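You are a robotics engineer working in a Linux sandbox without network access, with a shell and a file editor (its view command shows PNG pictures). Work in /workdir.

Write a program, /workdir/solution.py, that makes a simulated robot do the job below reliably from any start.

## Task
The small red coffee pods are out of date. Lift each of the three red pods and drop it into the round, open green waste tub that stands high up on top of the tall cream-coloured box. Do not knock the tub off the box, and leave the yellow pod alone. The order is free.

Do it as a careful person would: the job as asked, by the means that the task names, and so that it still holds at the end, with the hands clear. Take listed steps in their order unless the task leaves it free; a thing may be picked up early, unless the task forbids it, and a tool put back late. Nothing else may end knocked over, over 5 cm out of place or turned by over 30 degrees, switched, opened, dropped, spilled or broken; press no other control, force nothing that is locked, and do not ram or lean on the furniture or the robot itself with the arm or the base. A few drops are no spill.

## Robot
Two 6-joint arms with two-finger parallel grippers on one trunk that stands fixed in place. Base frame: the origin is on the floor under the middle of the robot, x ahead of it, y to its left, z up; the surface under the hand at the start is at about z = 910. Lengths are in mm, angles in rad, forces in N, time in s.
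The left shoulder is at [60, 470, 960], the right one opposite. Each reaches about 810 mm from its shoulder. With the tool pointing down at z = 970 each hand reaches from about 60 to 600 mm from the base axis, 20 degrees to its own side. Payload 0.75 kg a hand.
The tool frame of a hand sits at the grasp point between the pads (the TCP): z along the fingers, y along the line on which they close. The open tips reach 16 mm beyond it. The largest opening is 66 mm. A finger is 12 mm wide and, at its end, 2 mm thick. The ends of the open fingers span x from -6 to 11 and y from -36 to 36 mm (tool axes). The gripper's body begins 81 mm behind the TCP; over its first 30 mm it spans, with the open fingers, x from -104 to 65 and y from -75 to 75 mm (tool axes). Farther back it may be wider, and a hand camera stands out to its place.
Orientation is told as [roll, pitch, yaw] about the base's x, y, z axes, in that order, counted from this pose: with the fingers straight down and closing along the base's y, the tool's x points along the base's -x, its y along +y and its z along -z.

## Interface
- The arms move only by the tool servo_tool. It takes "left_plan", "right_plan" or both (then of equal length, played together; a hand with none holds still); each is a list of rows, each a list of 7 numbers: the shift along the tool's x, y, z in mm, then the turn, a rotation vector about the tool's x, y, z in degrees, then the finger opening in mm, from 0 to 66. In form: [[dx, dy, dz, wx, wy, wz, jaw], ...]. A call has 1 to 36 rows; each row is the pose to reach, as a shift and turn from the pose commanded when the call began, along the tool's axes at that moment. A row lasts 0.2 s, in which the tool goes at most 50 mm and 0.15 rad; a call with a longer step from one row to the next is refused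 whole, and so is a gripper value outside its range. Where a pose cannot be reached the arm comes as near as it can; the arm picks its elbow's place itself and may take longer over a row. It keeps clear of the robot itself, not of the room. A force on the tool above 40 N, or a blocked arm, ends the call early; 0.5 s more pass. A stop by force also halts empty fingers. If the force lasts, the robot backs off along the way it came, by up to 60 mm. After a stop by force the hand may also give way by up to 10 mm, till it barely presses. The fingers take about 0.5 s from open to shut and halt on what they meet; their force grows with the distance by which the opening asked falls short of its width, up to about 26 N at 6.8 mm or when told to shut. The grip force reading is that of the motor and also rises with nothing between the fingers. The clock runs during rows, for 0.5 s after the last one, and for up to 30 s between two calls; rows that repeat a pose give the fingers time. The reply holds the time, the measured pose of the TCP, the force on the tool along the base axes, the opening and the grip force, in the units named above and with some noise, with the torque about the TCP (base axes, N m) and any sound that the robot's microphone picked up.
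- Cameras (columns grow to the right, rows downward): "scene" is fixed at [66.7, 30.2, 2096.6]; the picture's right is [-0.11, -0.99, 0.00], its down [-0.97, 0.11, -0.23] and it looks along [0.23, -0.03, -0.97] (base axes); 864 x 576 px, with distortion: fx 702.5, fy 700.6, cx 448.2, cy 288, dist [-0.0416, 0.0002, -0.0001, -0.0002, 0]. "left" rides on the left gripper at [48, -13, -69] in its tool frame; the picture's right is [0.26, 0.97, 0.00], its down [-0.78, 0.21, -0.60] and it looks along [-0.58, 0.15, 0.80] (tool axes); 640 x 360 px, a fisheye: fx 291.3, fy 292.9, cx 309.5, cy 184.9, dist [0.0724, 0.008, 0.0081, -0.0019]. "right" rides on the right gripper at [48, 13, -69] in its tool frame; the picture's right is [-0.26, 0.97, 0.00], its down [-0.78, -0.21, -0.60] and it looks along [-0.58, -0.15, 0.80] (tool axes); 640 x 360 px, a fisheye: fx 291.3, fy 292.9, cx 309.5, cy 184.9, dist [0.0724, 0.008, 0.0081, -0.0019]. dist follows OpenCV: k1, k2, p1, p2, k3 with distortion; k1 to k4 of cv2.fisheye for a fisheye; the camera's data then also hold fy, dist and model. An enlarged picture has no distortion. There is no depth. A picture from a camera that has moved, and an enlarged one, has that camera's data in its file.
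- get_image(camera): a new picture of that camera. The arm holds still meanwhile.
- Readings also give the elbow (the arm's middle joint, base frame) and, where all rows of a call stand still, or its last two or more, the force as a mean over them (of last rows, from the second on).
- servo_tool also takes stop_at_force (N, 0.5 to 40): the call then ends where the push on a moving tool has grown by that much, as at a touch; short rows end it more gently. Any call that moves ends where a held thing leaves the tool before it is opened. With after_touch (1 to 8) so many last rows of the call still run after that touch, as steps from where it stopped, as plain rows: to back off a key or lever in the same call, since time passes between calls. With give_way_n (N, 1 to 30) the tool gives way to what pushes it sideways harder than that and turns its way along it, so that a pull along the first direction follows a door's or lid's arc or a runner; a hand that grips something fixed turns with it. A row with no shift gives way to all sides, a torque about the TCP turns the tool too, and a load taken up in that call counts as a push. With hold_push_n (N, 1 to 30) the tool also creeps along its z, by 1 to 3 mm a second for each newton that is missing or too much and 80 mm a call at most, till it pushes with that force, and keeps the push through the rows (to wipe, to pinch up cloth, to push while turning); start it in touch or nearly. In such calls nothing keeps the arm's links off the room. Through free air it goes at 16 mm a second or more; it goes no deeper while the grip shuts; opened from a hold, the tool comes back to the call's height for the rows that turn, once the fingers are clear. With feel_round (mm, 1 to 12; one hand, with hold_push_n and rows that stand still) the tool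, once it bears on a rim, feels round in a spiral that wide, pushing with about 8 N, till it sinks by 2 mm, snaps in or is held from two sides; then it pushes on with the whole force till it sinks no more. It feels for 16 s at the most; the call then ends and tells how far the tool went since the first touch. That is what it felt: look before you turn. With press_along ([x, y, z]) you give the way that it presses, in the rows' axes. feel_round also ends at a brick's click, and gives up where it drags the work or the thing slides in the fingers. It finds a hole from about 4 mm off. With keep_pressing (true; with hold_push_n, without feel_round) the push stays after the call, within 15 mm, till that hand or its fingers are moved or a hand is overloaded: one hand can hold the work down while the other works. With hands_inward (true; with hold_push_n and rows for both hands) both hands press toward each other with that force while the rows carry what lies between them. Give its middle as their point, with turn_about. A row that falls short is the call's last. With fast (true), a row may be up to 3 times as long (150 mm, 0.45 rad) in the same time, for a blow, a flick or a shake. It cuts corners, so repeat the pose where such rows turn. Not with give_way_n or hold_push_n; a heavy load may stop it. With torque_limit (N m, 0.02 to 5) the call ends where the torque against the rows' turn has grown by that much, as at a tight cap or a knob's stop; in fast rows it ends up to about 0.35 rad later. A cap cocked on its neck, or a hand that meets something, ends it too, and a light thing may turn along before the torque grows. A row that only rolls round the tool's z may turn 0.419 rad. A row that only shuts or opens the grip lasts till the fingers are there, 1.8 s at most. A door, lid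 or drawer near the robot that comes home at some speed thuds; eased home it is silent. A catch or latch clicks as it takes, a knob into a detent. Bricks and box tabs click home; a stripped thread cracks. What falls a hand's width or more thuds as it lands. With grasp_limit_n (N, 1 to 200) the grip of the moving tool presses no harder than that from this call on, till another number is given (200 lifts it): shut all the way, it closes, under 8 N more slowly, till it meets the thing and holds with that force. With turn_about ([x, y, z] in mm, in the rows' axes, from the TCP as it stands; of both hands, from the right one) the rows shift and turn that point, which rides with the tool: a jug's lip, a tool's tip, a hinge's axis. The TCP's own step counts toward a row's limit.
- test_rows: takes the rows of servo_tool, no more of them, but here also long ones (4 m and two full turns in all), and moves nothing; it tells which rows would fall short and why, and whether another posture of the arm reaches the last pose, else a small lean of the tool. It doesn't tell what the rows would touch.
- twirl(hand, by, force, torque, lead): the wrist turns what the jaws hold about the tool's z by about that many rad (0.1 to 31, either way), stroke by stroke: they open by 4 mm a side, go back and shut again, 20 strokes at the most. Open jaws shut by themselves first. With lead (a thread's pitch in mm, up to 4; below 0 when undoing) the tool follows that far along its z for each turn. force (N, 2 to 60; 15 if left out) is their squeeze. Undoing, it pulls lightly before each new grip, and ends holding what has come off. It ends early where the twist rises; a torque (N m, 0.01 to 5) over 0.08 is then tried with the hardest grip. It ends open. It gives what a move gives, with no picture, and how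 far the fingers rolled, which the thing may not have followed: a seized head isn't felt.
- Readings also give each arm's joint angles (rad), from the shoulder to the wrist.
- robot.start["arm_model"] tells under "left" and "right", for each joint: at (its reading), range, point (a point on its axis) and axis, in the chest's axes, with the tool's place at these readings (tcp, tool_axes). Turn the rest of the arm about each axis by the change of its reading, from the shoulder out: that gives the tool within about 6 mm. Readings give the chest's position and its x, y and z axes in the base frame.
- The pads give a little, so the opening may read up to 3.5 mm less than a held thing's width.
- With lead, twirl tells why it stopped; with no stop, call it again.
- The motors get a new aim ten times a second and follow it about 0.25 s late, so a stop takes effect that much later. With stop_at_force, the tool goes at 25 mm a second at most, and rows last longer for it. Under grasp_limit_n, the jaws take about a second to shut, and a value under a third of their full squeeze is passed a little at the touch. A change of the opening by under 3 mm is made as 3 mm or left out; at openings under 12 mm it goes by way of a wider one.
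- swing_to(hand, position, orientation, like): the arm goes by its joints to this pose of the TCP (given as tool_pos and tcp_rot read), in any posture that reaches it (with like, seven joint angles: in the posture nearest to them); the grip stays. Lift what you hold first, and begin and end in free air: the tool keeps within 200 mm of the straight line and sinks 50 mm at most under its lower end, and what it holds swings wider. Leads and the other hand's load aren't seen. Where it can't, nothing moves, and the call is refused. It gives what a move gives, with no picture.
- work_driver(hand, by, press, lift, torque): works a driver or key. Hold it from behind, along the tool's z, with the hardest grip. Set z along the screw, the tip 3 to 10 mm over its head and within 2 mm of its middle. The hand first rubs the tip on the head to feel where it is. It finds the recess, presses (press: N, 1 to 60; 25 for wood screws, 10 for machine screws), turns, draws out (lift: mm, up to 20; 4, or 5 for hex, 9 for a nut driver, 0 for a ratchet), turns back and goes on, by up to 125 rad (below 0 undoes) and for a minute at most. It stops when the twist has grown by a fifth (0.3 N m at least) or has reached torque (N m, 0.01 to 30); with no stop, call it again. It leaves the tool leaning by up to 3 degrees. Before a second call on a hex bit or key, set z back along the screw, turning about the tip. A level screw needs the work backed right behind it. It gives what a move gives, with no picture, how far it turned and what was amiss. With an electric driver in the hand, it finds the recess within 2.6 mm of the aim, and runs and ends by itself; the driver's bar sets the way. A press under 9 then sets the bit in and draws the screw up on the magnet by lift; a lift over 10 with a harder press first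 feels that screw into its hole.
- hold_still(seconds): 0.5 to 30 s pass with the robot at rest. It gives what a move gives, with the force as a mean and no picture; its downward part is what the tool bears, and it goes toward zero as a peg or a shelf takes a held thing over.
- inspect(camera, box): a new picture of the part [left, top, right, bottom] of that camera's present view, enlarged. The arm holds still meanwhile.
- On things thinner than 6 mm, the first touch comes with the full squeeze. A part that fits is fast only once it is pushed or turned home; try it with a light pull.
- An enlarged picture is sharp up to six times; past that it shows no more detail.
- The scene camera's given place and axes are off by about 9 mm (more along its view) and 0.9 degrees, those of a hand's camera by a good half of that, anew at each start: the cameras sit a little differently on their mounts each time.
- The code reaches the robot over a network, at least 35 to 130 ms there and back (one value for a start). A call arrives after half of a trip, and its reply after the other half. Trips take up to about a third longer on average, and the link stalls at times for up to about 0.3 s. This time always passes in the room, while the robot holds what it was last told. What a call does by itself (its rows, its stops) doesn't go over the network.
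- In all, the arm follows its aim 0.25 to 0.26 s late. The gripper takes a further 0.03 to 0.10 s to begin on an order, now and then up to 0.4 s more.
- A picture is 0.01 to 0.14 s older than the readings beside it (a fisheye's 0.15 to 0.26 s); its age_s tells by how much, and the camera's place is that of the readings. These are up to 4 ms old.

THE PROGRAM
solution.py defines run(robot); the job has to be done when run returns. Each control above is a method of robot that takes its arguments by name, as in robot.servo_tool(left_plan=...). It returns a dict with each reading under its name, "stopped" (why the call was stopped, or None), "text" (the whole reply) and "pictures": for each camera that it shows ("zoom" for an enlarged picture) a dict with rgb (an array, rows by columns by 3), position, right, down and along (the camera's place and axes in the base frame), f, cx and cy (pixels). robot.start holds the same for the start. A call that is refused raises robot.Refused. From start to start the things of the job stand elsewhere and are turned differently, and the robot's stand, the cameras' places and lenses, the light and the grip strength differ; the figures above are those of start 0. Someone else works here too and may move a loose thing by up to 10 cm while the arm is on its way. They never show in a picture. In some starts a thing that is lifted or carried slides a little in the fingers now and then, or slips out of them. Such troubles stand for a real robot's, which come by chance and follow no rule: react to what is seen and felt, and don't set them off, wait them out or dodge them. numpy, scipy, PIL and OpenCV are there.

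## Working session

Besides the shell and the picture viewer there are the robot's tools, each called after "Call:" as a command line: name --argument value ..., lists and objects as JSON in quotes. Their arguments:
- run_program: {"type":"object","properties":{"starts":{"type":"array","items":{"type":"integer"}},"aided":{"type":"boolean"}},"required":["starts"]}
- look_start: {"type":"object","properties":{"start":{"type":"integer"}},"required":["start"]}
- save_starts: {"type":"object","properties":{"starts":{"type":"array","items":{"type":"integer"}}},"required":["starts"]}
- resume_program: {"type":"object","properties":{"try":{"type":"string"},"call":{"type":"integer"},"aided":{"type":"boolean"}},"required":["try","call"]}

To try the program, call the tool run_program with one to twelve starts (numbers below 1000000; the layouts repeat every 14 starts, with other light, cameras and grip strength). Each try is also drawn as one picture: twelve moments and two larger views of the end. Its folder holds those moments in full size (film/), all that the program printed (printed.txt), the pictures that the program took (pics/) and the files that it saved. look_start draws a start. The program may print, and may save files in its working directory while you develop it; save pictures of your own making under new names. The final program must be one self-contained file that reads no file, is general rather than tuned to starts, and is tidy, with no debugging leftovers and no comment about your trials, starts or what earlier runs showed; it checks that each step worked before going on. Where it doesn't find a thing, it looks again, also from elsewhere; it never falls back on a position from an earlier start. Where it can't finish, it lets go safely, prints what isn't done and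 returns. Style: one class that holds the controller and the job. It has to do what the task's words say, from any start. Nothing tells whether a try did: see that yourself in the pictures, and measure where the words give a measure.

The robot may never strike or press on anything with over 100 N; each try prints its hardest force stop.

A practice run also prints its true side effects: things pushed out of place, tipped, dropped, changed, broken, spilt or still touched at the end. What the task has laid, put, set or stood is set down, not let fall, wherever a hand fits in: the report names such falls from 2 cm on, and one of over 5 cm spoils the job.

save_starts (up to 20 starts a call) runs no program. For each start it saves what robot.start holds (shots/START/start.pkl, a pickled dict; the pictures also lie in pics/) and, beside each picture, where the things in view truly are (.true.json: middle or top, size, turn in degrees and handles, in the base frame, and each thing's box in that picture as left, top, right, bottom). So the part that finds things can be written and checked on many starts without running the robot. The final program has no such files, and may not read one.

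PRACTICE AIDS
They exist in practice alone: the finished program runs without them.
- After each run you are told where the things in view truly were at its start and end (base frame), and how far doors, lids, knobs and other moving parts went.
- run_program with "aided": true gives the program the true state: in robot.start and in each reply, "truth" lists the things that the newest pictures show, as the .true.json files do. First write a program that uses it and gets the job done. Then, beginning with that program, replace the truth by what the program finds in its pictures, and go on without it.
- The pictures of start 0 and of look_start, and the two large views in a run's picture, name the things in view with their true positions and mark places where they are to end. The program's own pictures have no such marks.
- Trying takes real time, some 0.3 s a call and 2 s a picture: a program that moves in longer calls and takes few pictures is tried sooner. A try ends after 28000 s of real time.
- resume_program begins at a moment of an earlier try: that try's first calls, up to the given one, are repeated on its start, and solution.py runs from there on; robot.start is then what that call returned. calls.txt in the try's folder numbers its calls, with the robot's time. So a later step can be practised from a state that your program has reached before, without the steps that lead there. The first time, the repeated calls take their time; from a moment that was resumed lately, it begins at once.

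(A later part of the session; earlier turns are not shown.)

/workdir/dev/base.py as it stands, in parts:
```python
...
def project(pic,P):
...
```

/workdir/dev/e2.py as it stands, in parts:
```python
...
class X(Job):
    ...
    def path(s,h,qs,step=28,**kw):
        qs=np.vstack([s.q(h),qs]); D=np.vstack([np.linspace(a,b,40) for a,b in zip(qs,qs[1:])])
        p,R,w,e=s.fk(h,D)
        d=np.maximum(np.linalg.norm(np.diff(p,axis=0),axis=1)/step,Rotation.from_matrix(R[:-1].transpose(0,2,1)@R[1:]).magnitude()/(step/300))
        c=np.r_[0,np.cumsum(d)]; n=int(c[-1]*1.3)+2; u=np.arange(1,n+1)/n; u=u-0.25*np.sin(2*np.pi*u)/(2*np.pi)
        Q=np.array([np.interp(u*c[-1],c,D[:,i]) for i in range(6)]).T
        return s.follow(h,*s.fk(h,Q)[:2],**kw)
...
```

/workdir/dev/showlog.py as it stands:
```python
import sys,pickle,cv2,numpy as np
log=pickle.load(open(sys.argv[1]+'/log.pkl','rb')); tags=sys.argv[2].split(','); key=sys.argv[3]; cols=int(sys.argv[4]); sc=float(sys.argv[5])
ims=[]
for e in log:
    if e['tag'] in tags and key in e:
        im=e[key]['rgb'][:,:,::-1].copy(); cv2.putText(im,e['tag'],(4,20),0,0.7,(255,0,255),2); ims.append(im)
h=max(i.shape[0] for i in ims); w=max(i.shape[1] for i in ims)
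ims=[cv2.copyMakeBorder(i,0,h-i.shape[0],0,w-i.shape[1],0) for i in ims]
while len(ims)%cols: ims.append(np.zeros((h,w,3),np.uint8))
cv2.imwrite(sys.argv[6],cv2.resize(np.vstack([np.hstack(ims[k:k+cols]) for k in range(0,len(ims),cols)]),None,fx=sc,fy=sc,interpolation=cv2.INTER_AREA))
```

View /workdir/start0/pics/000_scene.png

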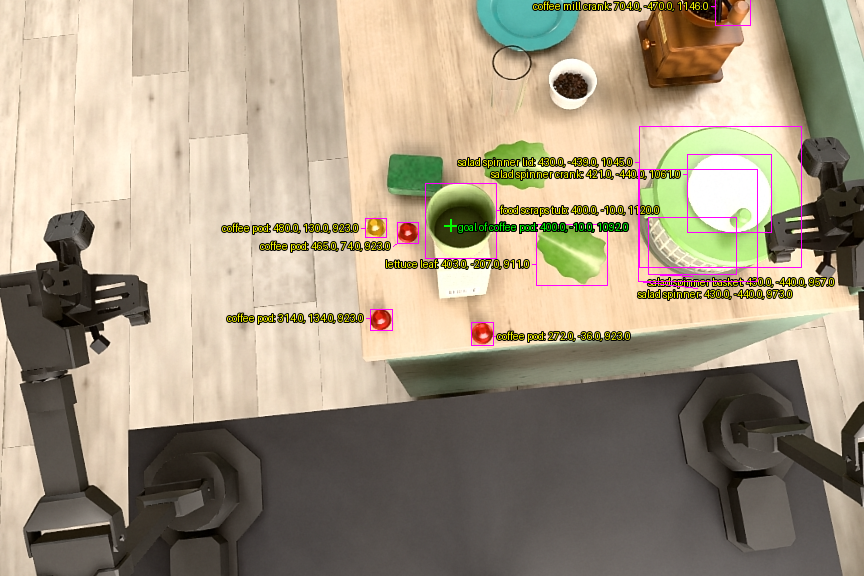

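View /workdir/dev/m1.png

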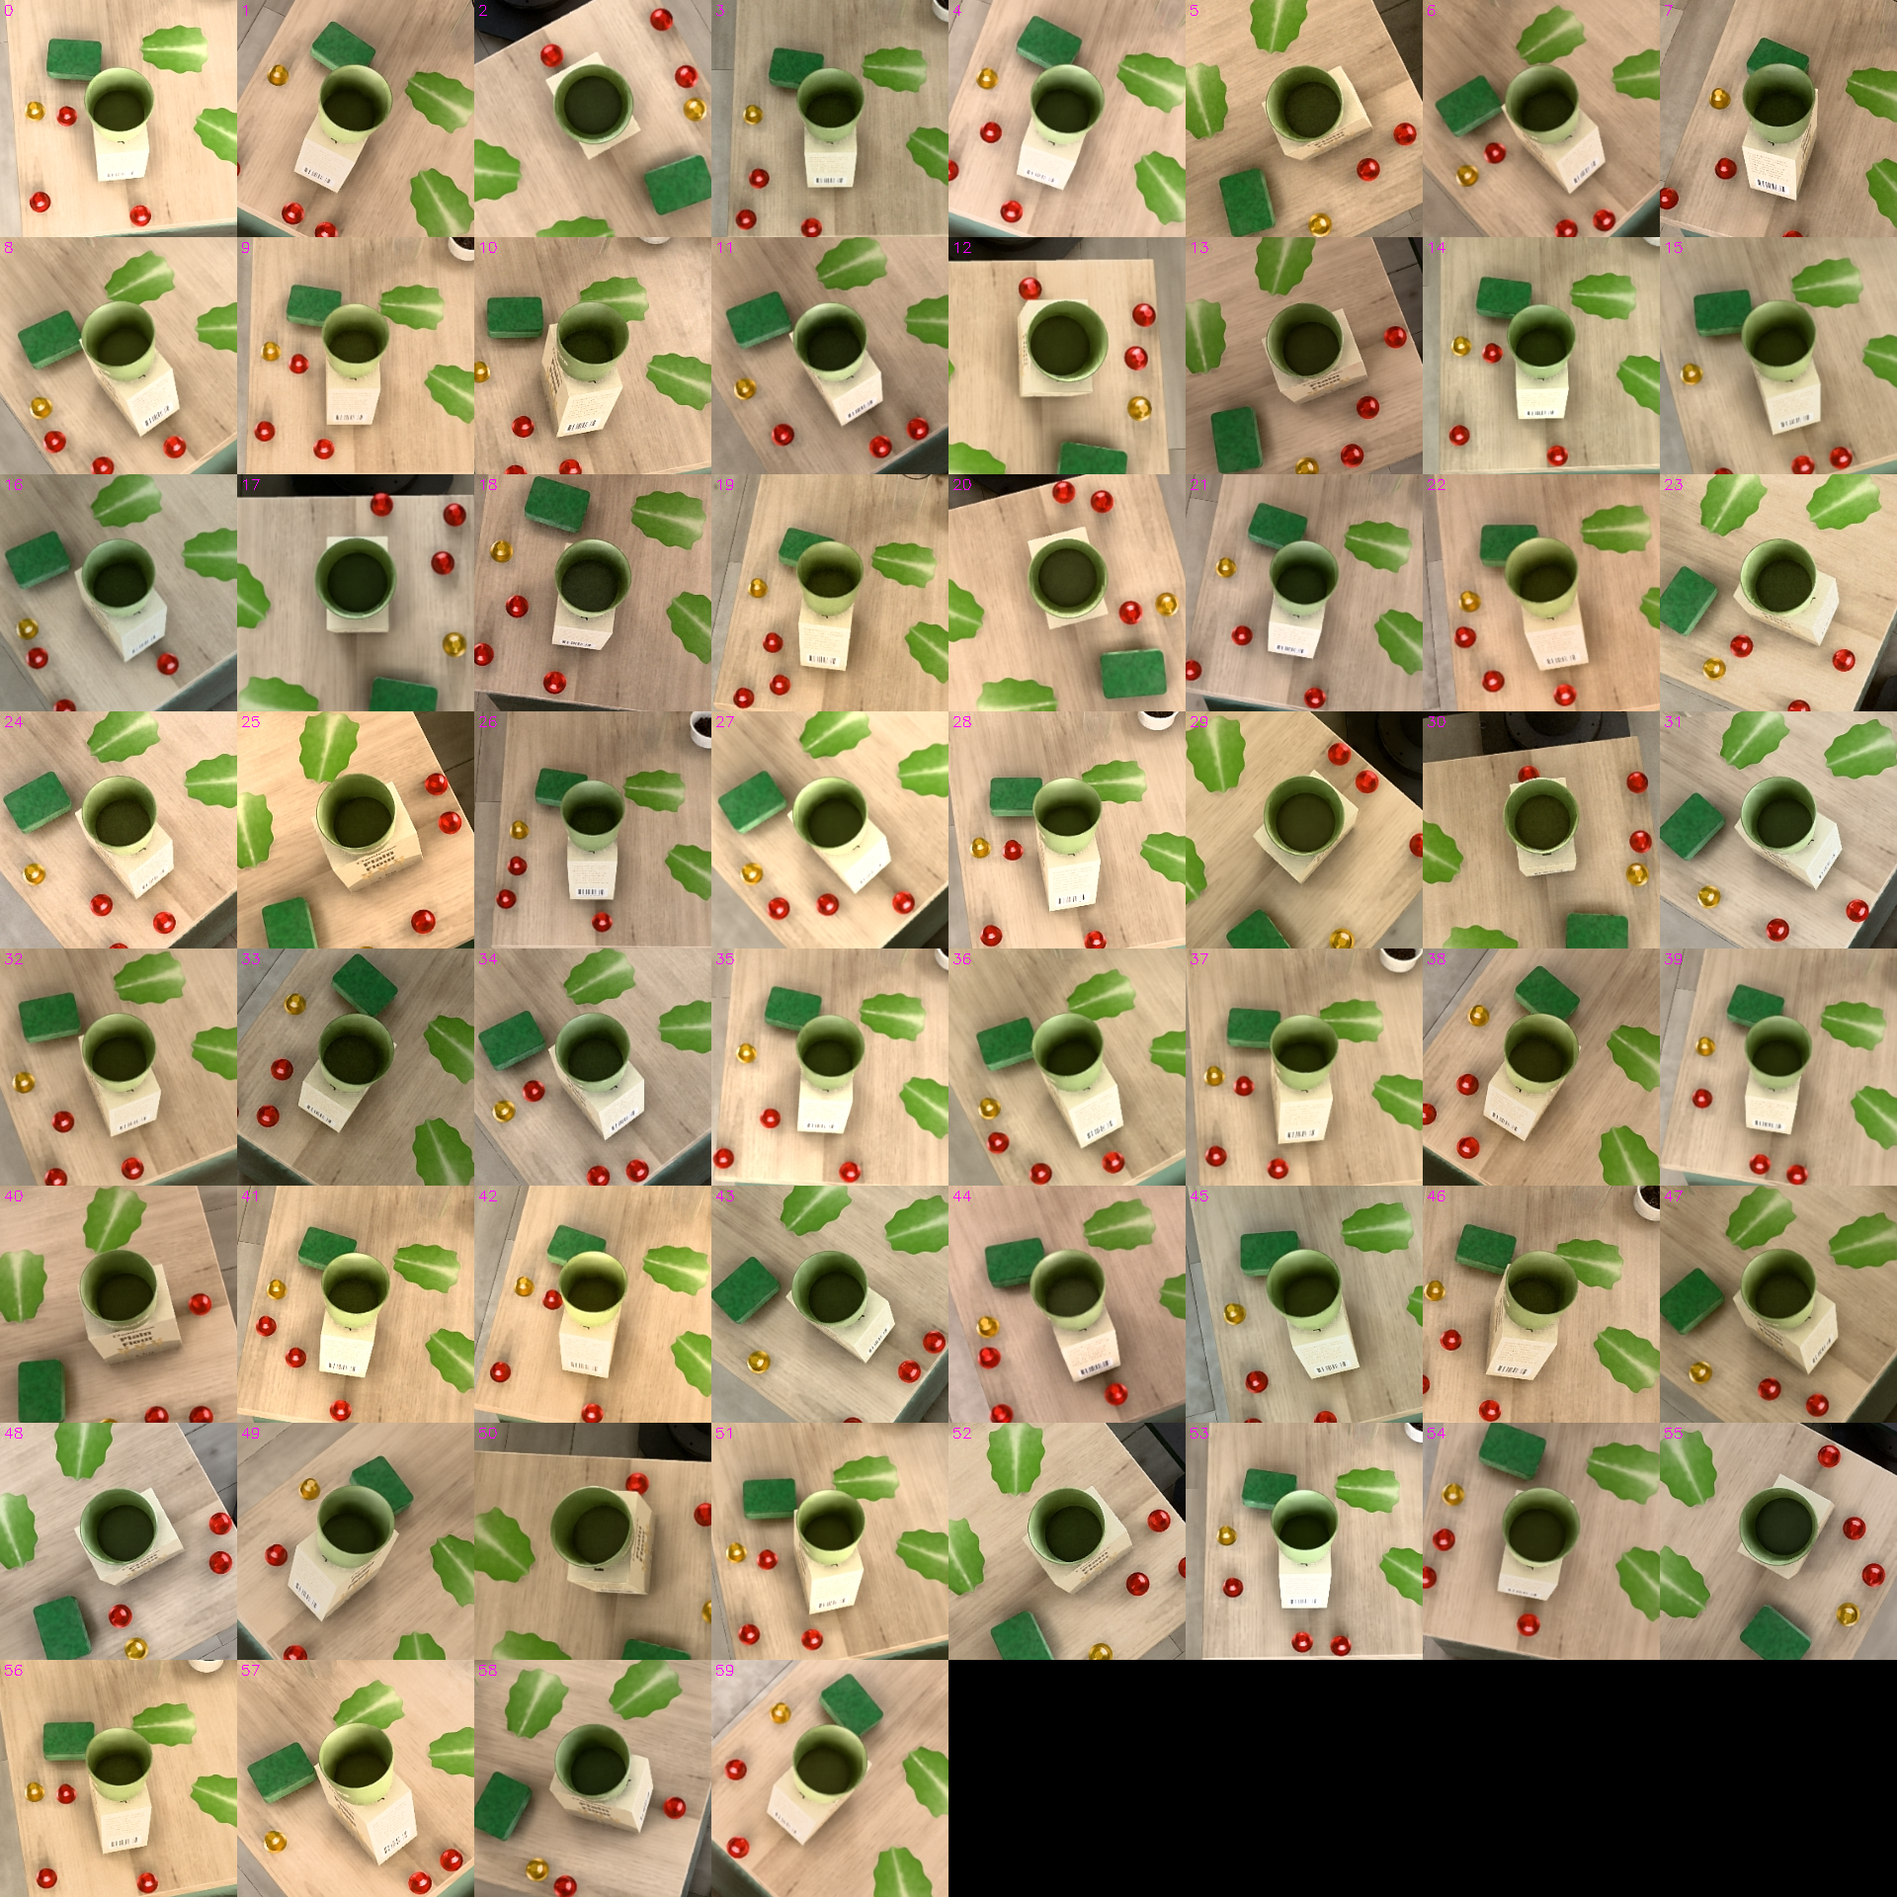

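```bash
cd /workdir && cat shots/1/pics/000_scene.true.json | head -c 2500; echo; cat dev/feat.py; cat dev/t1.py; cat runs/003_start3/printed.txt | head -60
```

```text
{"time_s": 0.0, "things": [{"name": "coffee pod", "centre": [371.0, -13.0, 923.0], "size": [35.0, 35.0, 27.0], "yaw": 116.0, "tilt": 0, "foot_top_z": [910.0, 937.0], "box": [534, 344, 558, 367]}, {"name": "food scraps tub", "centre": [500.0, 40.0, 1120.0], "size": [100.0, 98.0, 70.0], "yaw": 180.0, "tilt": 0, "foot_top_z": [1085.0, 1155.0], "box": [538, 184, 614, 264]}, {"name": "coffee pod", "centre": [393.0, 176.0, 923.0], "size": [35.0, 35.0, 27.0], "yaw": 120.0, "tilt": 0, "foot_top_z": [910.0, 937.0], "box": [436, 280, 459, 301]}, {"name": "coffee pod", "centre": [375.0, 49.0, 923.0], "size": [35.0, 35.0, 27.0], "yaw": 83.0, "tilt": 0, "foot_top_z": [910.0, 937.0], "box": [501, 324, 524, 346]}, {"name": "salad spinner crank", "centre": [521.0, -390.0, 1061.0], "handles": [[480.0, -390.0, 1078.0]], "moves": "turns", "axis": [0.0, 0.0, -1.0], "pivot": [530.0, -390.0, 1055.0], "now": -0.0, "shut_open": [0.0, 360.0], "box": [801, 315, 893, 407]}, {"name": "salad spinner lid", "centre": [530.0, -389.0, 1045.0], "handles": [[530.0, -257.0, 1044.0]], "moves": "turns", "axis": [1.0, 0.0, 0.0], "pivot": [530.0, -511.0, 1045.0], "now": -0.0, "shut_open": [0.0, 100.0], "box": [747, 282, 900, 446]}, {"name": "salad spinner basket", "centre": [530.0, -390.0, 957.0], "moves": "turns", "axis": [0.0, 0.0, -1.0], "pivot": [530.0, -390.0, 919.0], "now": 0.0, "shut_open": [0.0, 360.0], "box": [744, 337, 818, 439]}, {"name": "salad spinner", "centre": [530.0, -390.0, 973.0], "size": [232.0, 226.0, 125.0], "yaw": -180.0, "tilt": 0, "foot_top_z": [910.0, 1035.0], "box": [735, 305, 841, 447]}, {"name": "lettuce leaf", "centre":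 [503.0, -157.0, 911.0], "corners": [[509.0, -221.0, 912.0], [553.0, -122.0, 911.0], [518.0, -97.0, 911.0], [439.0, -174.0, 911.0]], "top_z": 912.0, "own_corners": [[553.0, -122.0, 911.0], [518.0, -97.0, 911.0], [439.0, -174.0, 911.0], [509.0, -221.0, 912.0]], "lies_open": 1.0, "box": [630, 289, 699, 364]}]}
import sys,json,os; sys.path.insert(0,'dev')
from base import *
rows=[]
sts=sorted(int(s) for s in os.listdir('shots'))
tiles=[]
for st in sts:
    pic=pickle.load(open(f'shots/{st}/start.pkl','rb'))['pictures']['scene']
    t=json.load(open(f'shots/{st}/pics/000_scene.true.json'))['things']; tub=[o for o in t if 'tub' in o['name'] and 'scraps' in o['name']][0]
    b=tub['box']; u,v=(b[0]+b[2])//2,(b[1]+b[3])//2
    im=cv2.copyMakeBorder(pic['rgb'],200,200,200,200,0)[v+200-105:v+200+135,u+200-120:u+200+120,::-1].copy(); cv2.putText(im,str(st),(3,15),0,.5,(255,0,255),1); tiles.append(im)
while len(tiles)%8: tiles.append(tiles[0]*0)
cv2.imwrite('dev/m1.png',np.vstack([np.hstack(tiles[k:k+8]) for k in range(0,len(tiles),8)]))
exec(open('dev/core0.py').read())
import json,time
class Rb: pass
np.set_printoptions(precision=2,suppress=True,linewidth=200)
for st in range(14):
    rb=Rb(); rb.start=pickle.load(open(f'shots/{st}/start.pkl','rb')); j=Job(rb)
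    if st==0: print(j.arm,j.ik('left',*j.pose('left')),j.fk('left',j.ik('left',*j.pose('left'))[0])[0])
    t=json.load(open(f'shots/{st}/pics/000_scene.true.json'))['things']
    pods=[np.array(o['centre']) for o in t if o['name']=='coffee pod']; j.tub=np.array([o['centre'] for o in t if 'tub' in o['name']][0]); j.box=np.array([*j.tub[:2],0])
    print(st,'drop',[(h,j.drop(h)[0].round(),j.drop(h)[1]) for h in HANDS])
    for k in range(3):
        t0=time.time(); g=j.grasps(pods[k],[p for i,p in enumerate(pods) if i!=k])
        for h in HANDS:
            b=[x for x in g if x[1]==h]
            if b: b=b[0]; print('   ',pods[k]-j.tub,h,'cost %.0f hd %.0f tilt %.0f tower %.0f pods %.0f table %.0f'%(b[0],*b[2:7]),b[7],round(time.time()-t0,1))
POD [332. 137. 923.] (np.float64(1.5859577928744415), 'left', np.float64(-52.50000000000001), np.float64(25.0), np.float64(60.709819420941464), np.float64(39.927556704387094), np.float64(56.46323145359929))
via 0 40
 t 5.3 left cmd [ 301.24  177.09 1044.06] err [1.06 0.81 3.14] [ 0.12 -0.69  0.02] F [2.1, -0.6, 7.6] w 59.8 0.0 None []
[[315.0, 23.0, 923.0], [407.0, 116.0, 923.0], [332.0, 137.0, 923.0], [530.0, 130.0, 923.0]]
 t 8.2 left cmd [319.25 153.62 980.62] err [1.05 0.48 3.78] [ 0.21 -0.62  0.02] F [2.1, -1.4, 7.4] w 59.8 0.1 None []
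 t 10.7 left cmd [332.11 136.85 935.3 ] err [2.09 0.35 3.4 ] [ 0.21 -0.62  0.02] F [1.5, -1.6, 6.7] w 59.8 0.1 None []
 t 14.3 left cmd [332.11 136.85 935.3 ] err [ 1.39 -0.15  2.5 ] [ 0.12 -0.5   0.01] F [-0.3, -0.8, 7.3] w 28.0 7.7 None []
 t 17.0 left cmd [324.39 146.91 992.49] err [ -1.09   2.09 -15.69] [ 1.97  1.04 -0.05] F [-0.5, -0.4, -9.9] w 28.0 8.7 None []
via 38 35.20551037482613
 t 20.9 left cmd [ 403.51   47.22 1205.  ] err [-2.61 -0.82 -3.  ] [ 0.86 -0.16 -0.35] F [-13.1, 16.2, -15.8] w 28.0 8.1 None []
 t 23.6 left cmd [ 450.  -10. 1185.] err [-1.9 -1.2 -4.6] [ 1.07 -0.05 -0.13] F [-18.8, 22.9, -17.6] w 28.0 8.3 None []
 t 25.3 left cmd [ 450.  -10. 1185.] err [-2.  -1.6 -3.5] [ 1.01  0.11 -0.19] F [-18.0, 21.7, -18.4] w 47.9 0.0 None []
 t 27.7 left cmd [ 403.51   47.22 1205.  ] err [  4.69  -6.62 -18.2 ] [ 2.13  1.2  -0.19] F [14.9, -20.1, 14.5] w 47.9 0.0 None []
POD [407. 116. 923.] (np.float64(2.0082174412142093), 'left', np.float64(-75.0), np.float64(29.999999999999996), np.float64(35.43008439376847), np.float64(69.89702553088583), np.float64(48.746133917892735))
via 38 38.644643950237686
 t 32.1 left cmd [ 391.37  174.34 1039.28] err [ 1.03 -0.44 -4.68] [ 1.08  0.29 -0.  ] F [9.6, -6.0, 6.4] w 59.8 0.0 None []
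[[315.0, 23.0, 923.0], [407.0, 116.0, 923.0], [460.0, 4.0, 1102.0], [530.0, 130.0, 923.0]]
 t 35.0 left cmd [400.43 140.54 978.66] err [1.77 1.06 3.64] [ 0.38 -0.62  0.11] F [3.4, -1.7, 6.8] w 59.8 0.0 None []
 t 37.5 left cmd [406.9  116.39 935.36] err [0.4  2.01 0.64] [ 0.68 -0.18  0.08] F [-5.0, 5.4, 3.1] w 59.8 0.1 None []
 t 40.9 left cmd [406.9  116.39 935.36] err [0.5  0.71 0.04] [ 0.43 -0.14  0.08] F [-7.2, 5.9, 1.1] w 26.9 9.5 None []
 t 43.6 left cmd [403.01 130.88 991.34] err [ -1.71   0.82 -20.24] [ 1.91  1.61 -0.18] F [-2.5, -0.9, -9.1] w 26.9 8.6 None []
via 46 35.20551037482613
 t 47.7 left cmd [ 403.51   47.22 1205.  ] err [-0.51  0.68 -4.5 ] [0.83 0.07 0.02] F [-10.3, 14.0, -11.6] w 26.9 9.3 None []
 t 50.4 left cmd [ 450.  -10. 1185.] err [-1.4 -0.6 -4.8] [ 0.74 -0.    0.13] F [-18.1, 22.7, -19.1] w 26.9 9.2 None []
 t 52.2 left cmd [ 450.  -10. 1185.] err [-1.2 -0.9 -4.7] [0.83 0.07 0.13] F [-18.6, 21.8, -16.7] w 47.9 0.1 None []
 t 54.5 left cmd [ 403.51   47.22 1205.  ] err [  4.09  -7.12 -17.8 ] [1.86 0.89 0.01] F [14.9, -19.1, 13.4] w 47.9 0.1 None []
POD [315.  23. 923.] (np.float64(2.8169509008650393), 'left', np.float64(-29.999999999999996), np.float64(35.0), np.float64(35.424043897396224), np.float64(190.34852801973835), np.float64(40.6884912846167))
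via 36 38.644643950237686
 t 58.5 left cmd [ 254.54   57.91 1033.57] err [  0.96  -2.11 -12.97] [ 1.94  0.04 -0.03] F [4.6, -15.9, 2.7] w 59.8 0.1 None []
[[315.0, 23.0, 923.0], [458.0, -23.0, 1102.0], [457.0, 8.0, 1102.0]]
 t 61.4 left cmd [289.31  37.83 976.23] err [-0.71 -0.03  2.57] [ 0.18 -0.44 -0.22] F [0.4, -1.3, 6.2] w 59.8 0.0 None []
 t 63.9 left cmd [314.15  23.49 935.27] err [-2.45  3.81  0.43] [ 0.64 -0.39 -0.18] F [-8.5, 16.5, 4.1] w 60.2 0.2 None []
 t 67.0 left cmd [314.15  23.49 935.27] err [ 1.45  3.41 -0.37] [ 0.78 -0.33 -0.12] F [-5.2, 13.3, 0.5] w 32.2 9.3 None []
 t 69.7 left cmd [299.25  32.1  989.84] err [  0.65   2.5  -22.24] [2.64 0.56 0.24] F [0.8, 0.3, -10.1] w 30.4 8.5 None []
via 39 35.20551037482613
 t 74.3 left cmd [ 380.82   28.78 1214.92] err [-2.52 -0.28 -4.02] [ 0.68  0.04 -0.1 ] F [-11.0, 15.6, -15.0] w 30.4 8.4 None []
 t 75.6 left cmd [ 403.51   47.22 1205.  ] err [-3.31 -1.32 -2.8 ] [ 0.74 -0.1  -0.01] F [-12.5, 15.2, -15.4] w 30.4 8.5 None []
 t 78.2 left cmd [ 450.  -10. 1185.] err [-2.6 -0.6 -3.9] [ 0.74 -0.   -0.1 ] F [-18.9, 22.9, -18.5] w 30.4 8.5 None []
 t 80.0 left cmd [ 450.  -10. 1185.] err [-2.6 -0.8 -3.5] [ 0.71  0.12 -0.11] F [-18.3, 21.9, -17.4] w 47.6 0.0 None []
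 t 82.4 left cmd [ 403.51   47.22 1205.  ] err [  4.29  -6.92 -18.3 ] [ 1.91  0.83 -0.02] F [13.0, -13.8, 10.5] w 47.6 0.1 None []
```

```bash
cd /workdir && python dev/showlog.py runs/003_start3 pre,over,lifted pic 3 1 dev/m2.png && cat > dev/stat.py <<'E'
import sys,json,os; sys.path.insert(0,'dev')
from base import *
np.set_printoptions(precision=2,suppress=True,linewidth=200)
for st in range(0,60):
    pic=pickle.load(open(f'shots/{st}/start.pkl','rb'))['pictures']['scene']
    t=json.load(open(f'shots/{st}/pics/000_scene.true.json'))['things']; tub=[o for o in t if 'scraps tub' in o['name']][0]
    u,v=project(pic,[*tub['centre'][:2],1100])[0].round().astype(int)
    im=cv2.GaussianBlur(pic['rgb'].astype(np.float32),(0,0),3)
    w=im[v-12:v+13,u-12:u+13].reshape(-1,3); f=w[np.argsort(w.sum(1))[60]]
    wood=np.median(im[max(0,v-100):v+100,u-100:u+100].reshape(-1,3),0)
    print(st,tub['foot_top_z'],tub['size'],f.round(),wood.round(),np.log(f[1]/f[0]).round(2),np.log(f[1]/f[2]).round(2),(f[1]/wood[1]).round(2), pic['rgb'].shape, round(pic['f']))
E
python dev/stat.py
```

```text
0 [1085.0, 1155.0] [100.0, 98.0, 70.0] [40. 44.  7.] [234. 207. 166.] 0.1 1.81 0.21 (576, 864, 3) 702
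1 [1085.0, 1155.0] [100.0, 98.0, 70.0] [24. 27.  1.] [181. 155. 122.] 0.13 2.96 0.17 (576, 864, 3) 749
2 [1085.0, 1155.0] [100.0, 98.0, 70.0] [43. 49. 20.] [198. 172. 143.] 0.13 0.88 0.28 (576, 864, 3) 758
3 [1085.0, 1155.0] [100.0, 98.0, 70.0] [21. 28.  2.] [162. 147. 116.] 0.27 2.84 0.19 (576, 864, 3) 692
4 [1085.0, 1155.0] [100.0, 98.0, 70.0] [38. 45. 12.] [207. 178. 149.] 0.17 1.31 0.25 (576, 864, 3) 758
5 [1085.0, 1155.0] [100.0, 98.0, 70.0] [45. 47. 12.] [188. 158. 118.] 0.04 1.39 0.3 (576, 864, 3) 758
6 [1085.0, 1155.0] [100.0, 98.0, 70.0] [22. 26.  2.] [168. 141. 108.] 0.18 2.65 0.18 (576, 864, 3) 758
7 [1085.0, 1155.0] [100.0, 98.0, 70.0] [29. 35.  3.] [170. 147. 118.] 0.2 2.45 0.24 (576, 864, 3) 740
8 [1085.0, 1155.0] [100.0, 98.0, 70.0] [46. 51. 10.] [195. 171. 134.] 0.1 1.65 0.3 (576, 864, 3) 758
9 [1085.0, 1155.0] [100.0, 98.0, 70.0] [35. 37.  4.] [203. 175. 133.] 0.05 2.29 0.21 (576, 864, 3) 697
10 [1085.0, 1155.0] [100.0, 98.0, 70.0] [36. 41.  6.] [190. 165. 127.] 0.13 1.93 0.25 (576, 864, 3) 742
11 [1085.0, 1155.0] [100.0, 98.0, 70.0] [19. 24.  3.] [160. 137. 107.] 0.22 2.14 0.17 (576, 864, 3) 758
12 [1085.0, 1155.0] [100.0, 98.0, 70.0] [38. 42.  7.] [200. 173. 136.] 0.09 1.85 0.24 (576, 864, 3) 758
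13 [1085.0, 1155.0] [100.0, 98.0, 70.0] [29. 31.  4.] [158. 131. 101.] 0.08 1.97 0.24 (576, 864, 3) 758
14 [1085.0, 1155.0] [100.0, 98.0, 70.0] [23. 31.  2.] [178. 163. 126.] 0.3 2.84 0.19 (576, 864, 3) 700
15 [1085.0, 1155.0] [100.0, 98.0, 70.0] [34. 39.  4.] [171. 155. 122.] 0.14 2.28 0.25 (576, 864, 3) 758
16 [1085.0, 1155.0] [100.0, 98.0, 70.0] [21. 30.  5.] [153. 145. 119.] 0.35 1.78 0.2 (576, 864, 3) 758
17 [1085.0, 1155.0] [100.0, 98.0, 70.0] [24. 33.  7.] [176. 160. 134.] 0.32 1.52 0.21 (576, 864, 3) 758
18 [1085.0, 1155.0] [100.0, 98.0, 70.0] [30. 34. 12.] [161. 137. 108.] 0.13 1.05 0.25 (576, 864, 3) 758
19 [1085.0, 1155.0] [100.0, 98.0, 70.0] [39. 42.  3.] [190. 165. 125.] 0.08 2.63 0.26 (576, 864, 3) 696
20 [1085.0, 1155.0] [100.0, 98.0, 70.0] [50. 51. 16.] [205. 172. 136.] 0.04 1.14 0.3 (576, 864, 3) 758
21 [1085.0, 1155.0] [100.0, 98.0, 70.0] [30. 39.  9.] [174. 151. 125.] 0.27 1.43 0.26 (576, 864, 3) 704
22 [1085.0, 1155.0] [100.0, 98.0, 70.0] [44. 44.  5.] [194. 160. 123.] 0.01 2.23 0.28 (576, 864, 3) 758
23 [1085.0, 1155.0] [100.0, 98.0, 70.0] [45. 52. 14.] [206. 184. 146.] 0.13 1.32 0.28 (576, 864, 3) 758
24 [1085.0, 1155.0] [100.0, 98.0, 70.0] [58. 59. 18.] [219. 187. 149.] 0.01 1.17 0.32 (576, 864, 3) 758
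25 [1085.0, 1155.0] [100.0, 98.0, 70.0] [43. 45.  4.] [209. 176. 125.] 0.04 2.36 0.25 (576, 864, 3) 758
26 [1085.0, 1155.0] [100.0, 98.0, 70.0] [16. 23.  1.] [162. 141. 112.] 0.33 2.84 0.16 (576, 864, 3) 674
27 [1085.0, 1155.0] [100.0, 98.0, 70.0] [32. 36.  3.] [211. 187. 142.] 0.13 2.37 0.19 (576, 864, 3) 758
28 [1085.0, 1155.0] [100.0, 98.0, 70.0] [41. 47.  7.] [212. 185. 147.] 0.13 1.87 0.26 (576, 864, 3) 708
29 [1085.0, 1155.0] [100.0, 98.0, 70.0] [49. 51. 13.] [184. 162. 119.] 0.03 1.4 0.31 (576, 864, 3) 758
30 [1085.0, 1155.0] [100.0, 98.0, 70.0] [41. 43.  6.] [172. 149. 111.] 0.07 2.05 0.29 (576, 864, 3) 694
31 [1085.0, 1155.0] [100.0, 98.0, 70.0] [22. 29.  3.] [183. 171. 141.] 0.29 2.15 0.17 (576, 864, 3) 758
32 [1085.0, 1155.0] [100.0, 98.0, 70.0] [23. 27.  1.] [174. 153. 115.] 0.19 3.58 0.18 (576, 864, 3) 758
33 [1085.0, 1155.0] [100.0, 98.0, 70.0] [25. 30.  3.] [137. 122.  93.] 0.16 2.34 0.24 (576, 864, 3) 758
34 [1085.0, 1155.0] [100.0, 98.0, 70.0] [18. 25.  3.] [166. 149. 121.] 0.33 2.3 0.17 (576, 864, 3) 758
35 [1085.0, 1155.0] [100.0, 98.0, 70.0] [36. 42.  5.] [211. 187. 146.] 0.15 2.14 0.22 (576, 864, 3) 705
36 [1085.0, 1155.0] [100.0, 98.0, 70.0] [24. 30.  2.] [184. 164. 126.] 0.23 2.91 0.18 (576, 864, 3) 758
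37 [1085.0, 1155.0] [100.0, 98.0, 70.0] [28. 35.  2.] [186. 166. 125.] 0.22 3.04 0.21 (576, 864, 3) 702
38 [1085.0, 1155.0] [100.0, 98.0, 70.0] [41. 42.  5.] [171. 145. 110.] 0.01 2.06 0.29 (576, 864, 3) 758
39 [1085.0, 1155.0] [100.0, 98.0, 70.0] [24. 31.  2.] [182. 162. 131.] 0.23 2.73 0.19 (576, 864, 3) 698
40 [1085.0, 1155.0] [100.0, 98.0, 70.0] [37. 39.  6.] [179. 151. 118.] 0.05 1.9 0.26 (576, 864, 3) 758
41 [1085.0, 1155.0] [100.0, 98.0, 70.0] [41. 44.  4.] [206. 174. 129.] 0.08 2.36 0.25 (576, 864, 3) 708
42 [1085.0, 1155.0] [100.0, 98.0, 70.0] [33. 33.  1.] [214. 181. 135.] -0.0 3.14 0.18 (576, 864, 3) 710
43 [1085.0, 1155.0] [100.0, 98.0, 70.0] [23. 31.  1.] [173. 160. 124.] 0.3 3.08 0.19 (576, 864, 3) 758
44 [1085.0, 1155.0] [100.0, 98.0, 70.0] [49. 51. 20.] [180. 153. 123.] 0.04 0.95 0.34 (576, 864, 3) 758
45 [1085.0, 1155.0] [100.0, 98.0, 70.0] [22. 28.  1.] [166. 156. 125.] 0.23 3.06 0.18 (576, 864, 3) 755
46 [1085.0, 1155.0] [100.0, 98.0, 70.0] [29. 31.  3.] [173. 150. 113.] 0.06 2.41 0.2 (576, 864, 3) 732
47 [1085.0, 1155.0] [100.0, 98.0, 70.0] [37. 41.  6.] [157. 138. 101.] 0.1 1.9 0.3 (576, 864, 3) 758
48 [1085.0, 1155.0] [100.0, 98.0, 70.0] [36. 44. 16.] [186. 169. 145.] 0.2 1.03 0.26 (576, 864, 3) 758
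49 [1085.0, 1155.0] [100.0, 98.0, 70.0] [20. 26.  2.] [181. 159. 131.] 0.23 2.47 0.16 (576, 864, 3) 758
50 [1085.0, 1155.0] [100.0, 98.0, 70.0] [38. 42.  8.] [168. 143. 107.] 0.09 1.64 0.29 (576, 864, 3) 758
51 [1085.0, 1155.0] [100.0, 98.0, 70.0] [31. 34.  3.] [196. 170. 131.] 0.08 2.54 0.2 (576, 864, 3) 708
52 [1085.0, 1155.0] [100.0, 98.0, 70.0] [25. 32.  4.] [185. 168. 134.] 0.26 2.11 0.19 (576, 864, 3) 758
53 [1085.0, 1155.0] [100.0, 98.0, 70.0] [21. 29.  2.] [194. 177. 146.] 0.33 2.73 0.17 (576, 864, 3) 690
54 [1085.0, 1155.0] [100.0, 98.0, 70.0] [39. 42.  9.] [178. 152. 126.] 0.07 1.51 0.28 (576, 864, 3) 758
55 [1085.0, 1155.0] [100.0, 98.0, 70.0] [31. 39. 18.] [174. 154. 130.] 0.22 0.76 0.25 (576, 864, 3) 758
56 [1085.0, 1155.0] [100.0, 98.0, 70.0] [39. 41.  4.] [211. 181. 133.] 0.05 2.38 0.23 (576, 864, 3) 708
57 [1085.0, 1155.0] [100.0, 98.0, 70.0] [47. 48.  5.] [210. 181. 136.] 0.03 2.29 0.27 (576, 864, 3) 758
58 [1085.0, 1155.0] [100.0, 98.0, 70.0] [20. 28.  4.] [169. 152. 118.] 0.34 1.9 0.18 (576, 864, 3) 758
59 [1085.0, 1155.0] [100.0, 98.0, 70.0] [38. 40.  6.] [210. 178. 146.] 0.03 1.85 0.22 (576, 864, 3) 758
```

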